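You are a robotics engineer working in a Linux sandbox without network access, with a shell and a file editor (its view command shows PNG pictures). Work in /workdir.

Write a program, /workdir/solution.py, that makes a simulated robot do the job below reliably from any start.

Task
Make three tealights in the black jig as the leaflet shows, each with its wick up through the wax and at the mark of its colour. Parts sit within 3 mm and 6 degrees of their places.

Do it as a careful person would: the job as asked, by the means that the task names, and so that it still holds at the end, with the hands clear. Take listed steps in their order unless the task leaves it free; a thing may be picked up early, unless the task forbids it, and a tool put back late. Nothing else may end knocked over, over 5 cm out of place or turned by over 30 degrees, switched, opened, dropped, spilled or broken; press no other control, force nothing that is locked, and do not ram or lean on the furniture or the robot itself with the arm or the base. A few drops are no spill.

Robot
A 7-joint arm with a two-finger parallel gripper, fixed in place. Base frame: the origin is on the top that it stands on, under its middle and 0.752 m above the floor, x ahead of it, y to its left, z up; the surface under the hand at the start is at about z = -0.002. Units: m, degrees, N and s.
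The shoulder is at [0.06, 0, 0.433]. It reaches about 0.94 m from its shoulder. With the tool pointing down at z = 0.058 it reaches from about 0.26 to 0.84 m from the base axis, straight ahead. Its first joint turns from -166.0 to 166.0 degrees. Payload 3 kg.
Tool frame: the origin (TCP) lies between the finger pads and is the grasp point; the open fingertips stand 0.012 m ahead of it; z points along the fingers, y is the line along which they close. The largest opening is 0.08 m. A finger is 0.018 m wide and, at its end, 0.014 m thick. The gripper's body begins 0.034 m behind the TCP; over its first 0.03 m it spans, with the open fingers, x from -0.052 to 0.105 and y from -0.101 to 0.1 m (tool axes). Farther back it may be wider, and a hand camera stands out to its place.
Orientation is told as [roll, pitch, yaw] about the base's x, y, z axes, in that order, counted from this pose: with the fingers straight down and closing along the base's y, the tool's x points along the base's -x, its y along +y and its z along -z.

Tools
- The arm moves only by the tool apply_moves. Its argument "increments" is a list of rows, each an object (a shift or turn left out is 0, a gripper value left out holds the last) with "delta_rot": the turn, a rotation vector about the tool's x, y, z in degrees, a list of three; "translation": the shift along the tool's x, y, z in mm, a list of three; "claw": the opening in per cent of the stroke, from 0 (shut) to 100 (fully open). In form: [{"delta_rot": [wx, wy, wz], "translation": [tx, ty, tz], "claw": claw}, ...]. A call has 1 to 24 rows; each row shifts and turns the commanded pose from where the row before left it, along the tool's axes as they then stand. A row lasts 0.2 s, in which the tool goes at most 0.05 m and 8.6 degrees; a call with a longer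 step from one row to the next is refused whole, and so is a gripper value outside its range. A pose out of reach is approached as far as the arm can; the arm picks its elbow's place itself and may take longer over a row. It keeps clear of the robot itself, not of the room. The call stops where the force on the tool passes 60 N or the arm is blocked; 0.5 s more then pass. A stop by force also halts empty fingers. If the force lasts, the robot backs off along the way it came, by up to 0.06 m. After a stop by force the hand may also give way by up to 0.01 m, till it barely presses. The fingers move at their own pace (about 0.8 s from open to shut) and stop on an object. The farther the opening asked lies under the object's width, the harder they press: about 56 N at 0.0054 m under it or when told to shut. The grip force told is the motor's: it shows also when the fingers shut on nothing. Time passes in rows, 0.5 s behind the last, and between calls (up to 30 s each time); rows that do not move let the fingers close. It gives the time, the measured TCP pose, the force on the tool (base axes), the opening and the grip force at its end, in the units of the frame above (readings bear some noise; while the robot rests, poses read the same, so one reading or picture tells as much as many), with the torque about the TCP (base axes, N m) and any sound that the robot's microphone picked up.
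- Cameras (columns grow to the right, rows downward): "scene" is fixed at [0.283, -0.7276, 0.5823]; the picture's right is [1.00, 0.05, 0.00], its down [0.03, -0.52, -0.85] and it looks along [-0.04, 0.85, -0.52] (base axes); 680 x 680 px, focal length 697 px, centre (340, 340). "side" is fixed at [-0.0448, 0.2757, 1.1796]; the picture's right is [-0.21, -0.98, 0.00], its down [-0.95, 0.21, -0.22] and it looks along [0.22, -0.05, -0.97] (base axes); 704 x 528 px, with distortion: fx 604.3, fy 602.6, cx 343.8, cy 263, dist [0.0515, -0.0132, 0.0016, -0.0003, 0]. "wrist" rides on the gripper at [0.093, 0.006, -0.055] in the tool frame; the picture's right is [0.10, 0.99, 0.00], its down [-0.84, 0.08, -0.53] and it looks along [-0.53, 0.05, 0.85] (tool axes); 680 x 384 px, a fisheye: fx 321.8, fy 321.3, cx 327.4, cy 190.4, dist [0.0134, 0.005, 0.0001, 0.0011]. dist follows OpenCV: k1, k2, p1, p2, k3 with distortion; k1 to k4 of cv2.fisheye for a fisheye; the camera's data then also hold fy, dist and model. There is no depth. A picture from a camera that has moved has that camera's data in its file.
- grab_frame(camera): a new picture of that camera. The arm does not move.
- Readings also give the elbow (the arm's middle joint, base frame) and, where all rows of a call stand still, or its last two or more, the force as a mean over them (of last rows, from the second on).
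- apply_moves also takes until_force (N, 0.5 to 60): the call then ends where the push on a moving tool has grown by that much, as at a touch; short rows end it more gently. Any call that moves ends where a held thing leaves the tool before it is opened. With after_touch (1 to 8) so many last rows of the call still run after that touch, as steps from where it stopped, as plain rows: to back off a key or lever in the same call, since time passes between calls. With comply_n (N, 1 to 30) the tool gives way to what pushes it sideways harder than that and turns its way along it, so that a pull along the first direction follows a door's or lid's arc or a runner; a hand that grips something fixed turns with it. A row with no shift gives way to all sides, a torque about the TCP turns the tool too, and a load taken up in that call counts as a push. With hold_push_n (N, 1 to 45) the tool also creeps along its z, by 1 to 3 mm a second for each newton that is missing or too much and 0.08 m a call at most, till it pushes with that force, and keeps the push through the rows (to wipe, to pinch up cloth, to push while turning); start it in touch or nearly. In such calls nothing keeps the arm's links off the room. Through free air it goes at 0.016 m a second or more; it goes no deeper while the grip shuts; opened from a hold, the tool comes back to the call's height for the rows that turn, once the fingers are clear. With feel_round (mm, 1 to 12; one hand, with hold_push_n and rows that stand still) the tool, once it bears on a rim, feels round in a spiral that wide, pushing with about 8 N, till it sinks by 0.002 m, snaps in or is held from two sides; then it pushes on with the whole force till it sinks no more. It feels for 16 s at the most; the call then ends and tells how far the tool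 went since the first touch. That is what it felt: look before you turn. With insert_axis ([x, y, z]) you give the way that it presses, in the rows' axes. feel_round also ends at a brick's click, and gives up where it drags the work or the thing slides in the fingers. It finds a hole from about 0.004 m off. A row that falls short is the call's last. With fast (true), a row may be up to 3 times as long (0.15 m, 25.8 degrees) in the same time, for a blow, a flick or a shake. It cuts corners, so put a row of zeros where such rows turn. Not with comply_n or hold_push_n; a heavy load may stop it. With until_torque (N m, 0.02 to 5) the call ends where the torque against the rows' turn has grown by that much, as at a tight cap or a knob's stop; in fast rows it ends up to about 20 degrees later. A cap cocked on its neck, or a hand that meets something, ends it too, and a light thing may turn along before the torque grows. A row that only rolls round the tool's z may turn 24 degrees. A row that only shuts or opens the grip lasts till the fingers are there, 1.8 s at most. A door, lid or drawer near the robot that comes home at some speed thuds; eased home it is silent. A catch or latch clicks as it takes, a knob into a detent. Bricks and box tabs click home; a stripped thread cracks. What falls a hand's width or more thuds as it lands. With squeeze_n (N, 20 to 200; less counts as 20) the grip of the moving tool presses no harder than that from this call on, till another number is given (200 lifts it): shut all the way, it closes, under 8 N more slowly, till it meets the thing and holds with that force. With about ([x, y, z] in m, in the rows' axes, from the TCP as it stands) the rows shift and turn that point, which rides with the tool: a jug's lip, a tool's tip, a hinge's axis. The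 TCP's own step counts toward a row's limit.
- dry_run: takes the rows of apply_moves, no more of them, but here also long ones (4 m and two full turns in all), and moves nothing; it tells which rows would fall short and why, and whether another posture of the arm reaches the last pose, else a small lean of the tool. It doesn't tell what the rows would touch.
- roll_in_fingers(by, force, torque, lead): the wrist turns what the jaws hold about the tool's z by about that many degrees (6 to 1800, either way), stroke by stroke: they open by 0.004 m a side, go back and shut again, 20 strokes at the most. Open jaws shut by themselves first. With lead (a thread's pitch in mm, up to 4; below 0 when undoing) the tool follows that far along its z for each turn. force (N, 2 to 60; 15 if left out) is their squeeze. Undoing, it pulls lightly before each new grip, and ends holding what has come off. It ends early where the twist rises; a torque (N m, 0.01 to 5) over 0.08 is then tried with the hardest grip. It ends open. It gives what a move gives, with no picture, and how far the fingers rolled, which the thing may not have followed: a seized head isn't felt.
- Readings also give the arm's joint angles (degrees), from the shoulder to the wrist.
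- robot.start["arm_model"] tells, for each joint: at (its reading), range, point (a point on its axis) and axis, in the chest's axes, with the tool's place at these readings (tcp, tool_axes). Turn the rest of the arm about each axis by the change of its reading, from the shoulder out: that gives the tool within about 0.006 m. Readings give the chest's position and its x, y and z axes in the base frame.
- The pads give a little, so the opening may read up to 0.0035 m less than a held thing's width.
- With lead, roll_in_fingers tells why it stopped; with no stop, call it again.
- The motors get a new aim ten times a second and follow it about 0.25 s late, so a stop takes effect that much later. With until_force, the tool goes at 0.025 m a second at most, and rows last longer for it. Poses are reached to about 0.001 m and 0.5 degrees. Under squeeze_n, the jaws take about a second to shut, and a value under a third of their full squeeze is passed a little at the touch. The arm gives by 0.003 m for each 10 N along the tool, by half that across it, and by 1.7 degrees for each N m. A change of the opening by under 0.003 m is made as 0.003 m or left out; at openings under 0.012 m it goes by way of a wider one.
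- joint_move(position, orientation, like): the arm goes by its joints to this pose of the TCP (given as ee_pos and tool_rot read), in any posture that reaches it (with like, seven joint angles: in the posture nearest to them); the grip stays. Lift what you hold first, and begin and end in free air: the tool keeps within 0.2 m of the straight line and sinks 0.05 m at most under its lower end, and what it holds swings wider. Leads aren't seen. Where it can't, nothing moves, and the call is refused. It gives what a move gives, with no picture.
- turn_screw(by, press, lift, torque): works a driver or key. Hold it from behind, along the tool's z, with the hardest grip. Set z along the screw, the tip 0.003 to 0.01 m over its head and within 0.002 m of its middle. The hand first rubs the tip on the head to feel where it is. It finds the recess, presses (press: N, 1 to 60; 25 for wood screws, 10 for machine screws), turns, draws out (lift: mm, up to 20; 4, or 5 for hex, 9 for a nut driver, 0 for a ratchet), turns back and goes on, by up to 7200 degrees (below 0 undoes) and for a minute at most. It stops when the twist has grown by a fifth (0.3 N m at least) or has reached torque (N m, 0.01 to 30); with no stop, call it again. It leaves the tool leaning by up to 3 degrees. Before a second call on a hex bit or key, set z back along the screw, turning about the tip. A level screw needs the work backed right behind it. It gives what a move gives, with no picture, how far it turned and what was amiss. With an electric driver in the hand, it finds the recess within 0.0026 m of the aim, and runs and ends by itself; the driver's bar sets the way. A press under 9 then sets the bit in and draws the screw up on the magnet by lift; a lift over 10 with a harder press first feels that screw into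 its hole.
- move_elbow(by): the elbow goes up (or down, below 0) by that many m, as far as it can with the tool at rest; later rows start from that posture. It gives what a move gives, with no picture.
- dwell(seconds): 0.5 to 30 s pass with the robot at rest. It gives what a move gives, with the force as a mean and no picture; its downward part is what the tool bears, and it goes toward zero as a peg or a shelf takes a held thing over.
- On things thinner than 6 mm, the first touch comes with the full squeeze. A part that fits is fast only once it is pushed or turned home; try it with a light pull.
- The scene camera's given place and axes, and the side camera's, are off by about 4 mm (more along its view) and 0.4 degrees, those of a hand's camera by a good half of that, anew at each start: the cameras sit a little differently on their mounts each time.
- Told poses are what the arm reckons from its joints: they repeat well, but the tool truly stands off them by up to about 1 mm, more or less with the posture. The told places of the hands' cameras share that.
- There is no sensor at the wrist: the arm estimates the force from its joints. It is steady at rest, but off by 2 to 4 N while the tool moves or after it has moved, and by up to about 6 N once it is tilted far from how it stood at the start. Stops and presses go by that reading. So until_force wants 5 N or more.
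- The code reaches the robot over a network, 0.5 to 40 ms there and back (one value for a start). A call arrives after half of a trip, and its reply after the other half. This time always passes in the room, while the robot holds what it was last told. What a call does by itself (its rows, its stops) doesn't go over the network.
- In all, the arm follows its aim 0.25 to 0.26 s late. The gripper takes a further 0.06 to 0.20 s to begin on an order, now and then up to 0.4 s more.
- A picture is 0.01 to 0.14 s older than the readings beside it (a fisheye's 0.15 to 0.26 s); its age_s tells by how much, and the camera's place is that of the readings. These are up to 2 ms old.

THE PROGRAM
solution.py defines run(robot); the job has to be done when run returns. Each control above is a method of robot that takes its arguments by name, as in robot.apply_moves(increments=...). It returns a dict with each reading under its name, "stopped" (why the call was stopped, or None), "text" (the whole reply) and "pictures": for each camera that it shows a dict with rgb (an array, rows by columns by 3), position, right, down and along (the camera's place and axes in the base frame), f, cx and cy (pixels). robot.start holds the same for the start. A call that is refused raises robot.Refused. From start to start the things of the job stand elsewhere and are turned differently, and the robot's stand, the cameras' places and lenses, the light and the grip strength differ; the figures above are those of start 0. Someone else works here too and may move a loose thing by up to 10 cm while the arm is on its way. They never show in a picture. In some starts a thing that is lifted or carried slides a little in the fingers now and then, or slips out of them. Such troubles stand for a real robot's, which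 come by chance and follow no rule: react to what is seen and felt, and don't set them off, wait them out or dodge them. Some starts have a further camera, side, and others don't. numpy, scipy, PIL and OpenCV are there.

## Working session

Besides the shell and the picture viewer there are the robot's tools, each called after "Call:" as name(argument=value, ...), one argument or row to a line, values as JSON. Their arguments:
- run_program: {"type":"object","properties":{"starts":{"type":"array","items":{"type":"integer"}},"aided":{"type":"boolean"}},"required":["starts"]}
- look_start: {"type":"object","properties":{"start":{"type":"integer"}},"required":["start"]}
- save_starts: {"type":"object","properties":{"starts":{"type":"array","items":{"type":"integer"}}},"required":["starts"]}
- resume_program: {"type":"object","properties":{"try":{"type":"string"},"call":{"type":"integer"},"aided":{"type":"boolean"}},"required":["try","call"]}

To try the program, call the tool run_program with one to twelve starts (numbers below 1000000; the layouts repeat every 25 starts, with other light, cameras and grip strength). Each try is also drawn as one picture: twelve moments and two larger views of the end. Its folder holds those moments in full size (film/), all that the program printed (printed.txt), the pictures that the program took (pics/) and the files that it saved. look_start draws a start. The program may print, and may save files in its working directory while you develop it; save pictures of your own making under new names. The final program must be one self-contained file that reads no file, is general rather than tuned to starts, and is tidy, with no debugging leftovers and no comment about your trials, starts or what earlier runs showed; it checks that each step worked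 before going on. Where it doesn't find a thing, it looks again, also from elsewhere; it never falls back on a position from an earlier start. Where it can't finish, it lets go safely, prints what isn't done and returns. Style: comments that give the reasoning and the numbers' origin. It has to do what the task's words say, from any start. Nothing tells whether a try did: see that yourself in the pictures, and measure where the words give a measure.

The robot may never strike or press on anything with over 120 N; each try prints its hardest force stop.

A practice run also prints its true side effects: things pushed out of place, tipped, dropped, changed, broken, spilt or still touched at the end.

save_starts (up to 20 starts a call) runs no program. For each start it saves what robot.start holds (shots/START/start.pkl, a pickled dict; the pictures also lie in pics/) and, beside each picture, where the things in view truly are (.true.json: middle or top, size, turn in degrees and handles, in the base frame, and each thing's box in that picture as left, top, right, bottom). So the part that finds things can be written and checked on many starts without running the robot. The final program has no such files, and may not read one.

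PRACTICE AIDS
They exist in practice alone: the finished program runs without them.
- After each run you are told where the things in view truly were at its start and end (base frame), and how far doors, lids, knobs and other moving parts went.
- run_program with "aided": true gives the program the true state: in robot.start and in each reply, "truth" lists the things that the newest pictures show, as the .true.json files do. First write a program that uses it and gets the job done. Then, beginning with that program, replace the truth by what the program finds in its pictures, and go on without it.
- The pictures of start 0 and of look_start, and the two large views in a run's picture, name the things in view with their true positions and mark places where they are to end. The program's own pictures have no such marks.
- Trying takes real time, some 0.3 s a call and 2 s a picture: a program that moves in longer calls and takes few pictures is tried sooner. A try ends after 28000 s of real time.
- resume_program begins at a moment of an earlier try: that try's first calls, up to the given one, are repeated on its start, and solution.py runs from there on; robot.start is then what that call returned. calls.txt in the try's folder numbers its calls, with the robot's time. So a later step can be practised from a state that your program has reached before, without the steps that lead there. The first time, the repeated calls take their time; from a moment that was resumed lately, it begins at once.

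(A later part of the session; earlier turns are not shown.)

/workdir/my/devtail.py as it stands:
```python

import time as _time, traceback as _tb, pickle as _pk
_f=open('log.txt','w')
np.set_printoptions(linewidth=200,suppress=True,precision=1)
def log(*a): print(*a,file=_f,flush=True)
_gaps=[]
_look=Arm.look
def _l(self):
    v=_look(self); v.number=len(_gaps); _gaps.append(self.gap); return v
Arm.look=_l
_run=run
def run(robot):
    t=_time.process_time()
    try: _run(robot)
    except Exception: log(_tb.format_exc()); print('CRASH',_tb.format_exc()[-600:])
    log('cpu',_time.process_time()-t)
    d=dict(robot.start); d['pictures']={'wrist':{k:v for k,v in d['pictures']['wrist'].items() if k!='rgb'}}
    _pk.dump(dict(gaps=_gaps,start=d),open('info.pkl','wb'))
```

```bash
cd /workdir; ls; ls src my runs; cat build.sh; cat src/00_head.py src/10_view.py
```

```text
__pycache__
build.sh
my
pics
runs
shots
solution.py
src
start0
my:
a.png
b.png
base0.py
c.png
cam.py
dev.py
devtail.py
kin.py
m.py
sol.py
t1.py
t2.py
t3.py
t4.py
t5.py
tr.py

runs:
003_start0
004_start3
005_start0
005_start1
005_start10
005_start16
005_start2
005_start21
005_start6
006_start27
006_start38
006_start41
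006_start46

src:
00_head.py
10_view.py
20_shapes.py
30_find.py
40_room.py
50_arm.py
60_plan.py
70_job.py
cd /workdir; cat src/*.py > solution.py; [ "$1" = final ] || cat my/devtail.py >> solution.py; python3 -m py_compile solution.py
"""Make three tealights in the black jig: all cups, then all wicks, then the wax.

Everything is found with the wrist camera. A sweep round the base gives the jig,
a map of the room and the rough places of the parts. Outlines of the known shapes
are fitted to the edges in several pictures, which also calibrates the camera on
its bracket. Each part is measured again just before it is gripped, once more in
the fingers over its pocket, and a last time after it has been let go.

Lengths are in metres and angles in radians, unless a name or comment says otherwise.
"""
from dataclasses import dataclass, replace
from itertools import combinations

import cv2
import numpy as np
from scipy import ndimage
from scipy.spatial.transform import Rotation

MM = 0.001
DEG = np.pi / 180
UP = np.array([0.0, 0.0, 1.0])
TOOL_DOWN = np.diag([-1.0, 1.0, -1.0])  # the tool's axes at roll = pitch = yaw = 0
SHOULDER = np.array([0.06, 0.0, 0.0])   # foot of the first joint's axis
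STROKE = 80 * MM
FINGERTIP = 12 * MM                     # ahead of the TCP

# The robot's own stand, measured in rectified pictures: a raised plate and a pole on it.
PLATE = np.array([[-0.2, -0.135, 0.068], [0.15, 0.217, 0.102]])
POLE, POLE_RADIUS, COLUMN_RADIUS = np.array([-0.165, 0.17]), 0.045, 0.07

# The kit at its nominal size, measured in rectified close-ups. All of it is larger
# or smaller by one common factor, which the fit of the jig gives.
JIG_SIZE = np.array([220, 90, 25]) * MM
PITCH = 70 * MM                         # from pocket to pocket, and mark to mark
POCKET_Y, POCKET_RADIUS, POCKET_DEPTH = 8 * MM, 21.4 * MM, 11 * MM
MARK_Y, MARK_SIZE = -32 * MM, np.array([32.6, 16.6]) * MM
RADIUS = {"cup": 19.5 * MM, "wick": 7.5 * MM, "wax": 18 * MM}   # wick: of its tab
HEIGHT = {"cup": 24 * MM, "wick": 40 * MM, "wax": 21 * MM}
CUP_WALL, CUP_RING = 0.5 * MM, 8.7 * MM  # the ring on a cup's floor centres the tab
ROD_RADIUS, TAB_HEIGHT = 1.3 * MM, 0.5 * MM
WAX_CHAMFER, WAX_HOLE, WAX_FUNNEL = 0.8 * MM, 2.1 * MM, 5 * MM  # the funnel is underneath
BOARD_HEIGHT = 10.5 * MM                # both boards; they don't scale with the kit


class Trouble(Exception):
    """A step did not work; the message says which."""


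def unit(v):
    return v / (np.linalg.norm(v, axis=-1, keepdims=True) + 1e-12)


def turn(vector):
    """Rotation matrices of rotation vectors."""
    return Rotation.from_rotvec(vector).as_matrix()


def heading(angle):
    """Level unit vectors."""
    return np.stack([np.cos(angle), np.sin(angle), np.zeros_like(angle)], -1)


def frame_on(axis):
    """Axes with z along the given one and y level."""
    side = np.cross(UP, axis)
    side = unit(side) if np.linalg.norm(side) > 1e-6 else np.array([0.0, 1.0, 0.0])
    return np.column_stack([np.cross(side, axis), side, axis])


def lattice(*axes):
    """All combinations of the given values, one per row."""
    return np.stack(np.meshgrid(*axes, indexing="ij"), -1).reshape(-1, len(axes))


def tool_axes(yaw, lean, roll=0.0):
    """Tool axes from upright. A positive lean lowers the camera's side of the hand."""
    angles = np.stack(np.broadcast_arrays(yaw, lean, roll), -1)
    return Rotation.from_euler("ZYX", angles).as_matrix() @ TOOL_DOWN


def bearing(point):
    """Direction of a point as seen from the first joint."""
    return np.arctan2(point[..., 1] - SHOULDER[1], point[..., 0] - SHOULDER[0])


# ---------------------------------------------------------------------------------
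# Pictures
# ---------------------------------------------------------------------------------

def sample(image, pixels, how=cv2.INTER_LINEAR):
    """Values of an image at a 2-d array of (column, row) positions."""
    return cv2.remap(image, pixels.astype(np.float32), None, how,
                     borderMode=cv2.BORDER_REPLICATE)


def chroma(rgb):
    """Red against green and yellow against blue, as log ratios, which shade leaves alone."""
    r, g, b = np.moveaxis(np.log(np.asarray(rgb, np.float32) + 8), -1, 0)
    return np.stack([r - g, (r + g) / 2 - b], -1)


class Mount:
    """The wrist camera's place on the hand: as told, and the correction found for it."""

    def __init__(self, picture, tcp, axes):
        self.offset = axes.T @ (picture["position"] - tcp)
        self.axes = axes.T @ np.column_stack([picture[k] for k in ("right", "down", "along")])
        self.correct(np.zeros(6))

    def correct(self, error):
        self.error, self.shift, self.twist = error, error[:3], turn(error[3:])


class View:
    """One fisheye picture of the wrist camera, with the hand's state when it was taken."""

    # Brightness and two colour differences. Colour counts more, as shadows have none.
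    CHANNELS = np.array([[1 / 3, 1 / 3, 1 / 3], [1, -1, 0], [0.5, 0.5, -1]], np.float32)

    def __init__(self, picture, mount, gap):
        self.rgb = np.ascontiguousarray(picture["rgb"], np.uint8)
        self.mount = mount
        u, _, v = np.linalg.svd(np.column_stack([picture[k] for k in ("right", "down", "along")]))
        self.told_axes, self.told_place = u @ v, np.array(picture["position"], float)
        self.focal = np.array([picture["f"], picture["fy"]])
        self.centre = np.array([picture["cx"], picture["cy"]])
        self.dist = picture["dist"]
        self.tool = self.told_axes @ mount.axes.T
        self.tcp = self.told_place - self.tool @ mount.offset
        self.smooth = cv2.GaussianBlur(self.rgb.astype(np.float32) @ self.CHANNELS.T, (0, 0), 0.7)

        # Usable pixels: inside the lens's circle, and not behind the fingers or the palm.
        rows, columns = np.indices(self.rgb.shape[:2])
        outer = np.hypot(columns - self.centre[0], rows - self.centre[1]) > 300
        black = outer & (self.smooth[..., 0] < 10)
        self.usable = 1 - cv2.dilate(black.astype(np.uint8), np.ones((9, 9), np.uint8))
        self.usable[[0, 1, -2, -1]] = self.usable[:, [0, 1, -2, -1]] = 0
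        for side in (-1, 1):
            pad = lattice([-10, 10], [-2, 16], [-8, 13.5])
            shank = np.vstack([lattice([-11, 11], [2, 17], [-5]),
                               lattice([-12, 12], [-1, 29], [-25, -45])])
            for block in (pad, shank):
                block = (block * MM + [0, gap / 2, 0]) * [1, side, 1]
                self.hide(self.tcp + block @ self.tool.T)
        for y in range(-100, 100, 20):
            self.hide(self.tcp + lattice([-22, 22], [y, y + 20], [-31, -60]) * MM @ self.tool.T)

    @property
    def place(self):
        return self.told_place + self.told_axes @ self.mount.shift

    @property
    def axes(self):
        return self.told_axes @ self.mount.twist

    def project(self, points):
        local = (points - self.place) @ self.axes
        off_axis = np.hypot(local[..., 0], local[..., 1]) + 1e-12
        angle = np.arctan2(off_axis, local[..., 2])
        bent = angle * np.polyval([*self.dist[::-1], 1.0], angle ** 2)
        return local[..., :2] * (bent / off_axis)[..., None] * self.focal + self.centre

    def hide(self, points):
        """Leave out the pixels that the convex hull of these points covers."""
        hull = cv2.convexHull(np.round(self.project(points)).astype(np.int32))
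        cv2.fillConvexPoly(self.usable, hull, 0)

    def shows(self, points, pixels=None):
        """Which points fall on usable pixels and aren't hidden by the robot's plate."""
        pixels = self.project(points) if pixels is None else pixels
        column, row = np.moveaxis(np.round(pixels).astype(int), -1, 0)
        rows, columns = self.usable.shape
        shown = self.usable[np.clip(row, 0, rows - 1), np.clip(column, 0, columns - 1)] > 0
        sight = self.place - points
        for height in PLATE[:, 2]:
            if self.place[2] > height:
                crossing = points + sight * ((height - points[..., 2]) / sight[..., 2])[..., None]
                inside = (crossing > PLATE[0] - 3 * MM) & (crossing < PLATE[1] + 3 * MM)
                shown &= ~(inside[..., 0] & inside[..., 1])
        return shown

    def colours(self, points):
        """The colours at those of the points that the picture shows."""
        return sample(self.rgb, self.project(points)[None])[0][self.shows(points)]

    def trace(self, outline):
        """An outline's pixels, normals, half widths and weights in this picture."""
        pixels = self.project(outline[:, :3])
        along = (self.project(outline[:, :3] + 0.01 * outline[:, 3:6]) - pixels) / 0.01
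        normals = unit(along[:, ::-1] * [1, -1])
        halves = outline[:, 6] * self.focal[0] / np.linalg.norm(outline[:, :3] - self.place, axis=1)
        weights = outline[:, 7] * np.linalg.norm(along, axis=1) * self.shows(outline[:, :3], pixels)
        return pixels, normals, halves, weights

    def edges_near(self, pixels, normals, halves, reach):
        """How far along each normal the best edge lies, and how clear it is (0 to 1).

        A point with a half width looks for a line instead: two opposite edges, which
        blur keeps at least 1.2 pixels from its middle.
        """
        steps = np.arange(-reach - 0.5, reach + 0.75, 0.5)
        spots = pixels[:, None] + steps[:, None] * normals[:, None]
        across, along = normals[:, None], normals[:, None, ::-1] * [1, -1]
        flank = np.where(halves > 0, (halves ** 3 + 1.2 ** 3) ** (1 / 3), 0)[:, None, None] * across

        def slope(at, way):
            return sum(sample(self.smooth, at + side + way / 2, cv2.INTER_CUBIC)
                       - sample(self.smooth, at + side - way / 2, cv2.INTER_CUBIC)
                       for side in (-0.7 * along, 0.7 * along)) / 2

        power = np.sum(slope(spots - flank, across) * slope(spots + flank, across), -1)
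        power *= np.where(halves > 0, -1, 1)[:, None]
        power -= 3 * np.sum(slope(spots + flank, along) ** 2, -1)  # none at 30 degrees askew
        strength = np.sqrt(np.maximum(power, 0))
        before, here, after = strength[:, :-2], strength[:, 1:-1], strength[:, 2:]
        # Grain and wood figure make slopes of up to about 1.5 levels + 2 % per pixel.
        noise = 1.5 + 0.02 * sample(self.smooth, pixels[:, None])[..., 0]
        clarity = here ** 2 / (here ** 2 + noise ** 2) * ((here >= before) & (here > after))
        merit = clarity * here ** 0.5 * np.exp(-0.5 * (steps[1:-1] / reach) ** 2)
        best = np.arange(len(pixels)), merit.argmax(1)
        bend = np.maximum(2 * here[best] - before[best] - after[best], 1e-6)
        fraction = np.clip(0.25 * (after[best] - before[best]) / bend, -0.25, 0.25)
        return steps[1:-1][best[1]] + fraction, clarity[best]
```

```bash
cd /workdir; cat src/20_shapes.py src/30_find.py
```

```text
# ---------------------------------------------------------------------------------
# Shapes, and fitting their outlines to pictures
# ---------------------------------------------------------------------------------
# An outline has one row for each short piece of edge: its middle (3), its run (3),
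# half its width if it is a thin line, and a weight that is 0 where it is hidden.

def pieces(points, runs, weight=1.0, half=0.0):
    outline = np.empty((len(points), 8))
    outline[:, :3], outline[:, 3:6], outline[:, 6], outline[:, 7] = points, runs, half, weight
    return outline


def line(start, end, count, weight=1.0, half=0.0):
    run = (end - start) / count
    return pieces(start + np.arange(0.5, count)[:, None] * run, run, weight, half)


def circle(centre, axes, radius, count, weight=1.0, half=0.0):
    angles = np.arange(0.5, count) * 2 * np.pi / count
    runs = heading(angles + np.pi / 2) @ axes.T * 2 * np.pi * radius / count
    return pieces(centre + radius * heading(angles) @ axes.T, runs, weight, half)


@dataclass(eq=False)
class Part:
    """A cup, wick or wax blank. Its axis points to what should be its top."""
    kind: str
    centre: np.ndarray
    axis: np.ndarray
    scale: float
    colour: str = ""

    @property
    def radius(self):
        return RADIUS[self.kind] * self.scale

    @property
    def height(self):
        return HEIGHT[self.kind] * self.scale

    @property
    def top(self):
        return self.centre + self.axis * self.height / 2

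    @property
    def foot(self):
        return self.centre - self.axis * self.height / 2

    @property
    def tilt(self):
        return np.arccos(np.clip(self.axis[2], -1, 1))

    @property
    def width(self):
        """What the fingers close on."""
        return 2 * (ROD_RADIUS * self.scale if self.kind == "wick" else self.radius)

    def varied(self, change):
        """Shifted by the first three numbers, its axis nudged by the other three."""
        return replace(self, centre=self.centre + change[:3], axis=unit(self.axis + change[3:]))

    def hull(self, margin=0.0):
        ring = heading(np.arange(16) * np.pi / 8) @ frame_on(self.axis).T
        return np.vstack([self.foot - margin * self.axis + (self.radius + margin) * ring,
                          self.top + margin * self.axis + (self.width / 2 + margin) * ring])

    def distance(self, points):
        """From points to the part's surface."""
        height = (points - self.foot) @ self.axis
        out = np.sqrt(np.maximum(np.sum((points - self.foot) ** 2, -1) - height ** 2, 0))

        def to_cylinder(radius, length):
            return np.hypot(np.maximum(out - radius, 0), height - np.clip(height, 0, length))

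        return np.minimum(to_cylinder(self.width / 2, self.height),
                          to_cylinder(self.radius, TAB_HEIGHT))

    def outline(self, eye):
        toward = eye - self.centre
        rise = toward @ self.axis
        out = np.linalg.norm(toward - rise * self.axis)
        front = unit(toward - rise * self.axis)
        axes = np.column_stack([front, np.cross(self.axis, front), self.axis])
        if self.kind == "wick":
            rod = ROD_RADIUS * self.scale
            return np.vstack([
                circle(self.foot + TAB_HEIGHT / 2 * self.axis, axes, self.radius, 20),
                line(self.foot + 0.2 * self.height * self.axis, self.top, 14, 2.0, rod),
                line(self.top - rod * axes[:, 1], self.top + rod * axes[:, 1], 1)])

        # A cup's outside mirrors what it stands on, so little but its rim can be relied on.
        outside = 0.3 if self.kind == "cup" else 1.0
        graze = np.arccos(min(1.0, self.radius / max(out, 1e-9)))
        outline = [line(self.foot + spoke, self.top + spoke, 5, outside * (graze > 0))
                   for spoke in self.radius * heading(np.array([graze, -graze])) @ axes.T]
        for sign, end in ((1, self.top), (-1, self.foot)):
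            facing = sign * rise > self.height / 2
            edge = circle(end, axes, self.radius, 36)
            spokes = (edge[:, :3] - end) / self.radius
            near = spokes @ front > np.cos(graze)
            if self.kind == "cup":
                edge[:, 7] = 1.0 if facing else outside * near
                edge[:, :3] -= spokes * CUP_WALL / 2
            else:
                # Wax shows its silhouette only, made by one or the other edge of the chamfer.
                edge[:, 7] = near != facing
                flat = np.abs(unit(np.cross(edge[:, 3:6], eye - edge[:, :3])) @ self.axis) > 0.707
                edge[:, :3] -= WAX_CHAMFER * np.where(flat[:, None], spokes, sign * self.axis)
                hole = (WAX_HOLE if sign > 0 else WAX_FUNNEL) * self.scale
                outline.append(circle(end, axes, hole, 10, 1.5 * facing))
            outline.append(edge)
        if self.kind == "cup":
            floor = self.foot + CUP_WALL * self.axis
            for radius, half in ((self.radius - CUP_WALL, 0.0), (CUP_RING * self.scale, 0.4 * MM)):
                edge = circle(floor, axes, radius, 20, 0.3, half)
                share = self.height / max(rise + self.height / 2, 1e-6)
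                at_mouth = edge[:, :3] + share * (eye - edge[:, :3]) - self.top
                edge[:, 7] *= np.linalg.norm(at_mouth, axis=1) < self.radius - 2 * MM
                outline.append(edge)
        return np.vstack(outline)


@dataclass(eq=False)
class Jig:
    """The jig, placed by the middle of its top face. Its pockets are numbered along its x."""
    centre: np.ndarray
    yaw: float
    scale: float

    @property
    def axes(self):
        return turn(self.yaw * UP)

    def point(self, x, y):
        return self.centre + self.scale * self.axes @ [x, y, 0]

    def pocket(self, slot):
        return self.point((slot - 1) * PITCH, POCKET_Y)

    def varied(self, change):
        return Jig(self.centre + change[:3], self.yaw + change[3], self.scale + change[4])

    def distance(self, points):
        half = JIG_SIZE * self.scale / 2
        local = (points - self.centre) @ self.axes + half[2] * UP
        return np.linalg.norm(np.maximum(np.abs(local) - half, 0), axis=-1)

    def outline(self, _eye):
        outline = JIG_OUTLINE.copy()
        outline[:, :3] = self.centre + self.scale * outline[:, :3] @ self.axes.T
        outline[:, 3:6] = self.scale * outline[:, 3:6] @ self.axes.T
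        return outline


def rectangle(x, y, size, weight):
    corners = [np.array([x + a * size[0] / 2, y + b * size[1] / 2, 0])
               for a, b in ((1, 1), (-1, 1), (-1, -1), (1, -1), (1, 1))]
    return np.vstack([line(a, b, int(np.sqrt(np.linalg.norm(b - a) / MM) * 1.3), weight)
                      for a, b in zip(corners, corners[1:])])


# The bright marks are the surest edges; the others are black on black in places.
JIG_OUTLINE = np.vstack(
    [rectangle(0, 0, JIG_SIZE, 0.3)]
    + [rectangle(x, MARK_Y, MARK_SIZE, 1.0) for x in (-PITCH, 0, PITCH)]
    + [circle([x, POCKET_Y, 0], np.eye(3), POCKET_RADIUS, 24, 0.2) for x in (-PITCH, 0, PITCH)])


def fit(shape, views, spread, reaches=(5, 3, 2, 1.5), mount_spread=()):
    """Move a shape till its outline lies on the edges in all the views.

    spread is how far each of its numbers may be off (0 holds it); reaches are the
    pixels searched in each round. With mount_spread, the camera's correction is
    fitted along with it.
    """
    mount, count = views[0].mount, len(spread)
    error = mount.error
    spread = np.concatenate([spread, mount_spread])
    basis = np.diag(spread)[spread > 0]

    def realise(x):
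        change = x @ basis
        if len(mount_spread):
            mount.correct(error + change[count:])
        return shape.varied(change[:count])

    def pixels_at(x):
        moved = realise(x)
        return np.vstack([view.project(moved.outline(view.place)[:, :3]) for view in views])

    x = np.zeros(len(basis))
    for reach in reaches:
        moved, found = realise(x), []
        for view in views:
            pixels, normals, halves, weights = view.trace(moved.outline(view.place))
            offsets, clarity = view.edges_near(pixels, normals, halves, reach)
            found.append((pixels, normals, offsets, weights * clarity))
        pixels, normals, offsets, weights = (np.concatenate(f) for f in zip(*found))
        slopes = np.column_stack([np.sum((pixels_at(x + 1e-3 * e) - pixels) * normals, 1) / 1e-3
                                  for e in np.eye(len(x))])
        step = np.zeros(len(x))
        for tolerance in reach * np.array([1.0, 0.5, 0.35, 0.25, 0.25]):
            # Edges of other things fade out as outliers; 2 pixels of edge count as one reading.
            trust = weights / 2 / (1 + ((offsets - slopes @ step) / tolerance) ** 2) ** 2
            step = np.linalg.solve((slopes.T * trust) @ slopes + np.eye(len(x)),
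                                   (slopes.T * trust) @ offsets - x)
        x = x + step
    return realise(x)


def support(shape, view):
    """Pixels of the shape's outline that lie on an edge, and pixels of it in the view."""
    pixels, normals, halves, weights = view.trace(shape.outline(view.place))
    offsets, clarity = view.edges_near(pixels, normals, halves, 1.5)
    return np.array([weights @ (clarity * np.exp(-0.5 * (offsets / 0.8) ** 2)), weights.sum()])


def match(shape, views):
    """The share of a shape's outline that the views bear out."""
    found, length = sum(support(shape, view) for view in views)
    return found / (length + 5)


# ---------------------------------------------------------------------------------
# Finding the jig and the parts
# ---------------------------------------------------------------------------------

def level_grid(centre, reach, cell):
    """A level square of points, as an image whose rows go along x and columns along y."""
    steps = np.arange(-round(reach / cell), round(reach / cell) + 1) * cell
    return centre + lattice(steps, steps, [0.0]).reshape(len(steps), len(steps), 3)


def best_views(views, point, count, room=25 * MM):
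    """The nearest views that show a point with its surroundings, from different sides."""
    around = point + room * heading(np.arange(6) * np.pi / 3)
    chosen = []
    for view in sorted(views, key=lambda v: np.linalg.norm(v.place - point)):
        sight = unit(view.place - point)
        if view.shows(around).all() and all(
                sight @ unit(other.place - point) < np.cos(8 * DEG) for other in chosen):
            chosen.append(view)
    return chosen[:count]


def find_jig(views):
    """The jig, by three bright marks in a row on black; None if no view shows it.

    The leaflet's drawings of it fail because they don't lie level in all views at once.
    """
    cell, guesses = 1.5 * MM, []
    for view in views:
        grid = level_grid(np.array([*view.place[:2], JIG_SIZE[2]]), 0.45, cell)
        pixels = view.project(grid)
        bright = cv2.GaussianBlur(sample(view.rgb, pixels).max(2).astype(np.float32), (0, 0), 0.7)
        ground = cv2.morphologyEx(bright, cv2.MORPH_OPEN, np.ones((17, 17)))  # wider than a mark
        peak = cv2.dilate(bright, np.ones((5, 5)))
        blobs = (bright > 1.3 * ground + 5) & (2 * bright > ground + peak) & view.shows(grid, pixels)
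        blobs = cv2.morphologyEx(blobs.astype(np.uint8), cv2.MORPH_OPEN, np.ones((5, 5)))
        _, _, stats, middles = cv2.connectedComponentsWithStats(blobs)
        sizes = stats[:, cv2.CC_STAT_AREA] * cell ** 2 / MARK_SIZE.prod()
        marks = [grid[0, 0] + [row * cell, column * cell, 0]
                 for column, row in middles[(sizes > 0.5) & (sizes < 1.6)]]
        for a, b in combinations(marks, 2):
            scale, middle = np.linalg.norm(b - a) / (2 * PITCH), (a + b) / 2
            if (0.8 < scale < 1.2 and min(np.linalg.norm(m - middle) for m in marks) < 5 * MM
                    and sum(np.linalg.norm(g.point(0, MARK_Y) - middle) < 0.02 for g in guesses) < 4):
                for yaw in np.arctan2(*(b - a)[1::-1]) + np.array([0, np.pi]):
                    guesses.append(Jig(middle - scale * MARK_Y * heading(yaw + np.pi / 2), yaw, scale))
    best, best_match = None, 0.3
    for jig in guesses:
        seen = best_views(views, jig.centre, 4, 50 * MM)
        if len(seen) >= 2:
            jig = fit(jig, seen, [0.01, 0.01, 0.01, 0.1, 0.05], (7, 5, 3, 2, 1.5))
            if match(jig, seen) > best_match:
                best, best_match = jig, match(jig, seen)
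    return best


def median_colour(views, points):
    colours = np.vstack([view.colours(points) for view in views])
    return np.median(colours, 0) if len(colours) else np.zeros(3)


def read_marks(jig, views):
    """The colour name of each pocket, and each colour's chroma in this light ("" is grey)."""
    def tint(x):
        spots = lattice(np.linspace(-8, 8, 5), np.linspace(-4, 4, 3)) * MM + [x, MARK_Y]
        return chroma(median_colour(views, np.array([jig.point(*spot) for spot in spots])))

    tints = [tint(x) for x in (-PITCH, 0, PITCH)]
    redness = np.argsort(np.argsort([t[0] for t in tints]))
    names = [("green", "yellow", "red")[rank] for rank in redness]
    return names, {**dict(zip(names, tints)), "": (tint(-PITCH / 2) + tint(PITCH / 2)) / 2}


def edge_field(view, grid):
    """The edges that a view shows on a grid of points.

    Gives their clarity (0 to 1), their doubled direction as a complex number of that
    size, and where the view shows the grid at all.
    """
    pixels = view.project(grid)
    middle = grid[grid.shape[0] // 2, grid.shape[1] // 2]
    density = (np.linalg.norm(grid[0, 1] - grid[0, 0]) * view.focal[0]
               / np.linalg.norm(middle - view.place))  # pixels to a cell
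    image = sample(cv2.GaussianBlur(view.smooth, (0, 0), 0.45 * density), pixels)
    down, right = (cv2.Scharr(image, -1, *order) / 32 for order in ((0, 1), (1, 0)))
    direction = np.sum((down + 1j * right) ** 2, -1)
    power = np.sum(down ** 2 + right ** 2, -1)
    shown = cv2.erode(view.shows(grid, pixels).astype(np.uint8), np.ones((3, 3)))
    gain = shown / (power + (2 + 0.03 * image[..., 0]) ** 2)
    return power * gain, direction * gain, shown


def likely_spots(views, centre, reach):
    """Places where edges of all directions crowd together, as at a small thing; best first."""
    cell = 1.5 * MM
    grid = level_grid(centre, reach, cell)
    total, weights = np.zeros((2,) + grid.shape[:2], np.float32)
    for view in views:
        # Beyond 60 degrees from straight down, a view is too flat to be of use.
        span = 1.75 * (view.place[2] - centre[2])
        low, high = (np.clip((view.place[:2] + side - grid[0, 0, :2]) / cell, 0, len(grid)).astype(int)
                     for side in (-span, span))
        if min(high - low) < 20:
            continue
        window = slice(low[0], high[0]), slice(low[1], high[1])
        clarity, direction, shown = edge_field(view, grid[window])
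        blur = [cv2.GaussianBlur(a, (0, 0), 8 * MM / cell)
                for a in (np.abs(direction) * clarity, direction.real * clarity, direction.imag * clarity)]
        weight = (cv2.erode(shown, np.ones((15, 15)))
                  / np.sum((grid[window] - view.place) ** 2, -1) ** 3)
        total[window] += weight * (blur[0] - np.hypot(blur[1], blur[2]))
        weights[window] += weight
    crowding = cv2.GaussianBlur(total / (weights + 1e-6), (0, 0), 3 * MM / cell)
    peaks = (crowding == cv2.dilate(crowding, np.ones((17, 17)))) & (crowding > 0.025)
    return grid[peaks][np.argsort(-crowding[peaks])]


def resting_axes(kind):
    """Ways a part may lie: upright, propped on a board's edge, on its side, or upside down."""
    tilts = ((0, 1), (25, 12), (80, 32), (99, 32), (115, 32)) if kind == "wick" else (
        (0, 1), (30, 10), (60, 12), (90, 16), (150, 8), (180, 1))
    return [np.cos(tilt * DEG) * UP + np.sin(tilt * DEG) * way
            for tilt, count in tilts for way in heading(np.arange(count) * 2 * np.pi / count)]


def guess_parts(views, spot, floors, scale):
    """For each kind of part, the poses near a spot whose outlines meet the most edges."""
    size = 75
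    steps = np.arange(-size, size + 1) * MM
    shifts = lattice(*[np.arange(-22, 23, 2) * MM] * 2, np.array(floors) - floors[0])
    patches = []
    for view in views:
        # A patch square to the line of sight, 1 mm to a cell: there a small shift of the
        # part only shifts its outline, so one outline serves for all shifts.
        axes = frame_on(unit(view.place - spot))
        grid = spot + (lattice(steps, steps) @ axes[:, :2].T).reshape(len(steps), -1, 3)
        direction = ndimage.gaussian_filter(edge_field(view, grid)[1], 1.0)
        moves = np.round(shifts @ axes[:, :2] / MM).astype(int) @ [len(steps), 1]
        moves, which = np.unique(moves, return_inverse=True)
        patches.append((view.place, axes, direction.ravel(), moves, which))

    guesses = []
    for kind in RADIUS:
        scored = []
        for axis in resting_axes(kind):
            part = Part(kind, spot, axis, scale)
            part.centre = spot + (floors[0] - part.hull()[:, 2].min()) * UP
            score, length = np.zeros(len(shifts)), 0.0
            for eye, axes, direction, moves, which in patches:
                outline = part.outline(eye)
                outline = outline[outline[:, 7] > 0]
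                local, distance = (outline[:, :3] - spot) @ axes, np.linalg.norm(eye - spot)
                cells = local[:, :2] * distance / (distance - local[:, 2:]) / MM + size
                cells = np.round(cells).astype(int) @ [len(steps), 1]
                runs = outline[:, 3:6] @ axes[:, :2] @ [1, 1j] / MM
                wanted = -outline[:, 7] * np.conj(runs) ** 2 / (np.abs(runs) + 1e-9)
                found = direction.take(moves[:, None] + cells, mode="clip")
                score += (found @ wanted.astype(np.complex64)).real[which]
                length += np.abs(wanted).sum()
            part.centre = part.centre + shifts[score.argmax()]
            scored.append((score.max() / length, part))
        others = sorted(scored[1:], key=lambda entry: -entry[0])[:3]
        guesses += [part for score, part in scored[:1] + others if score > 0.17]
    return guesses
```

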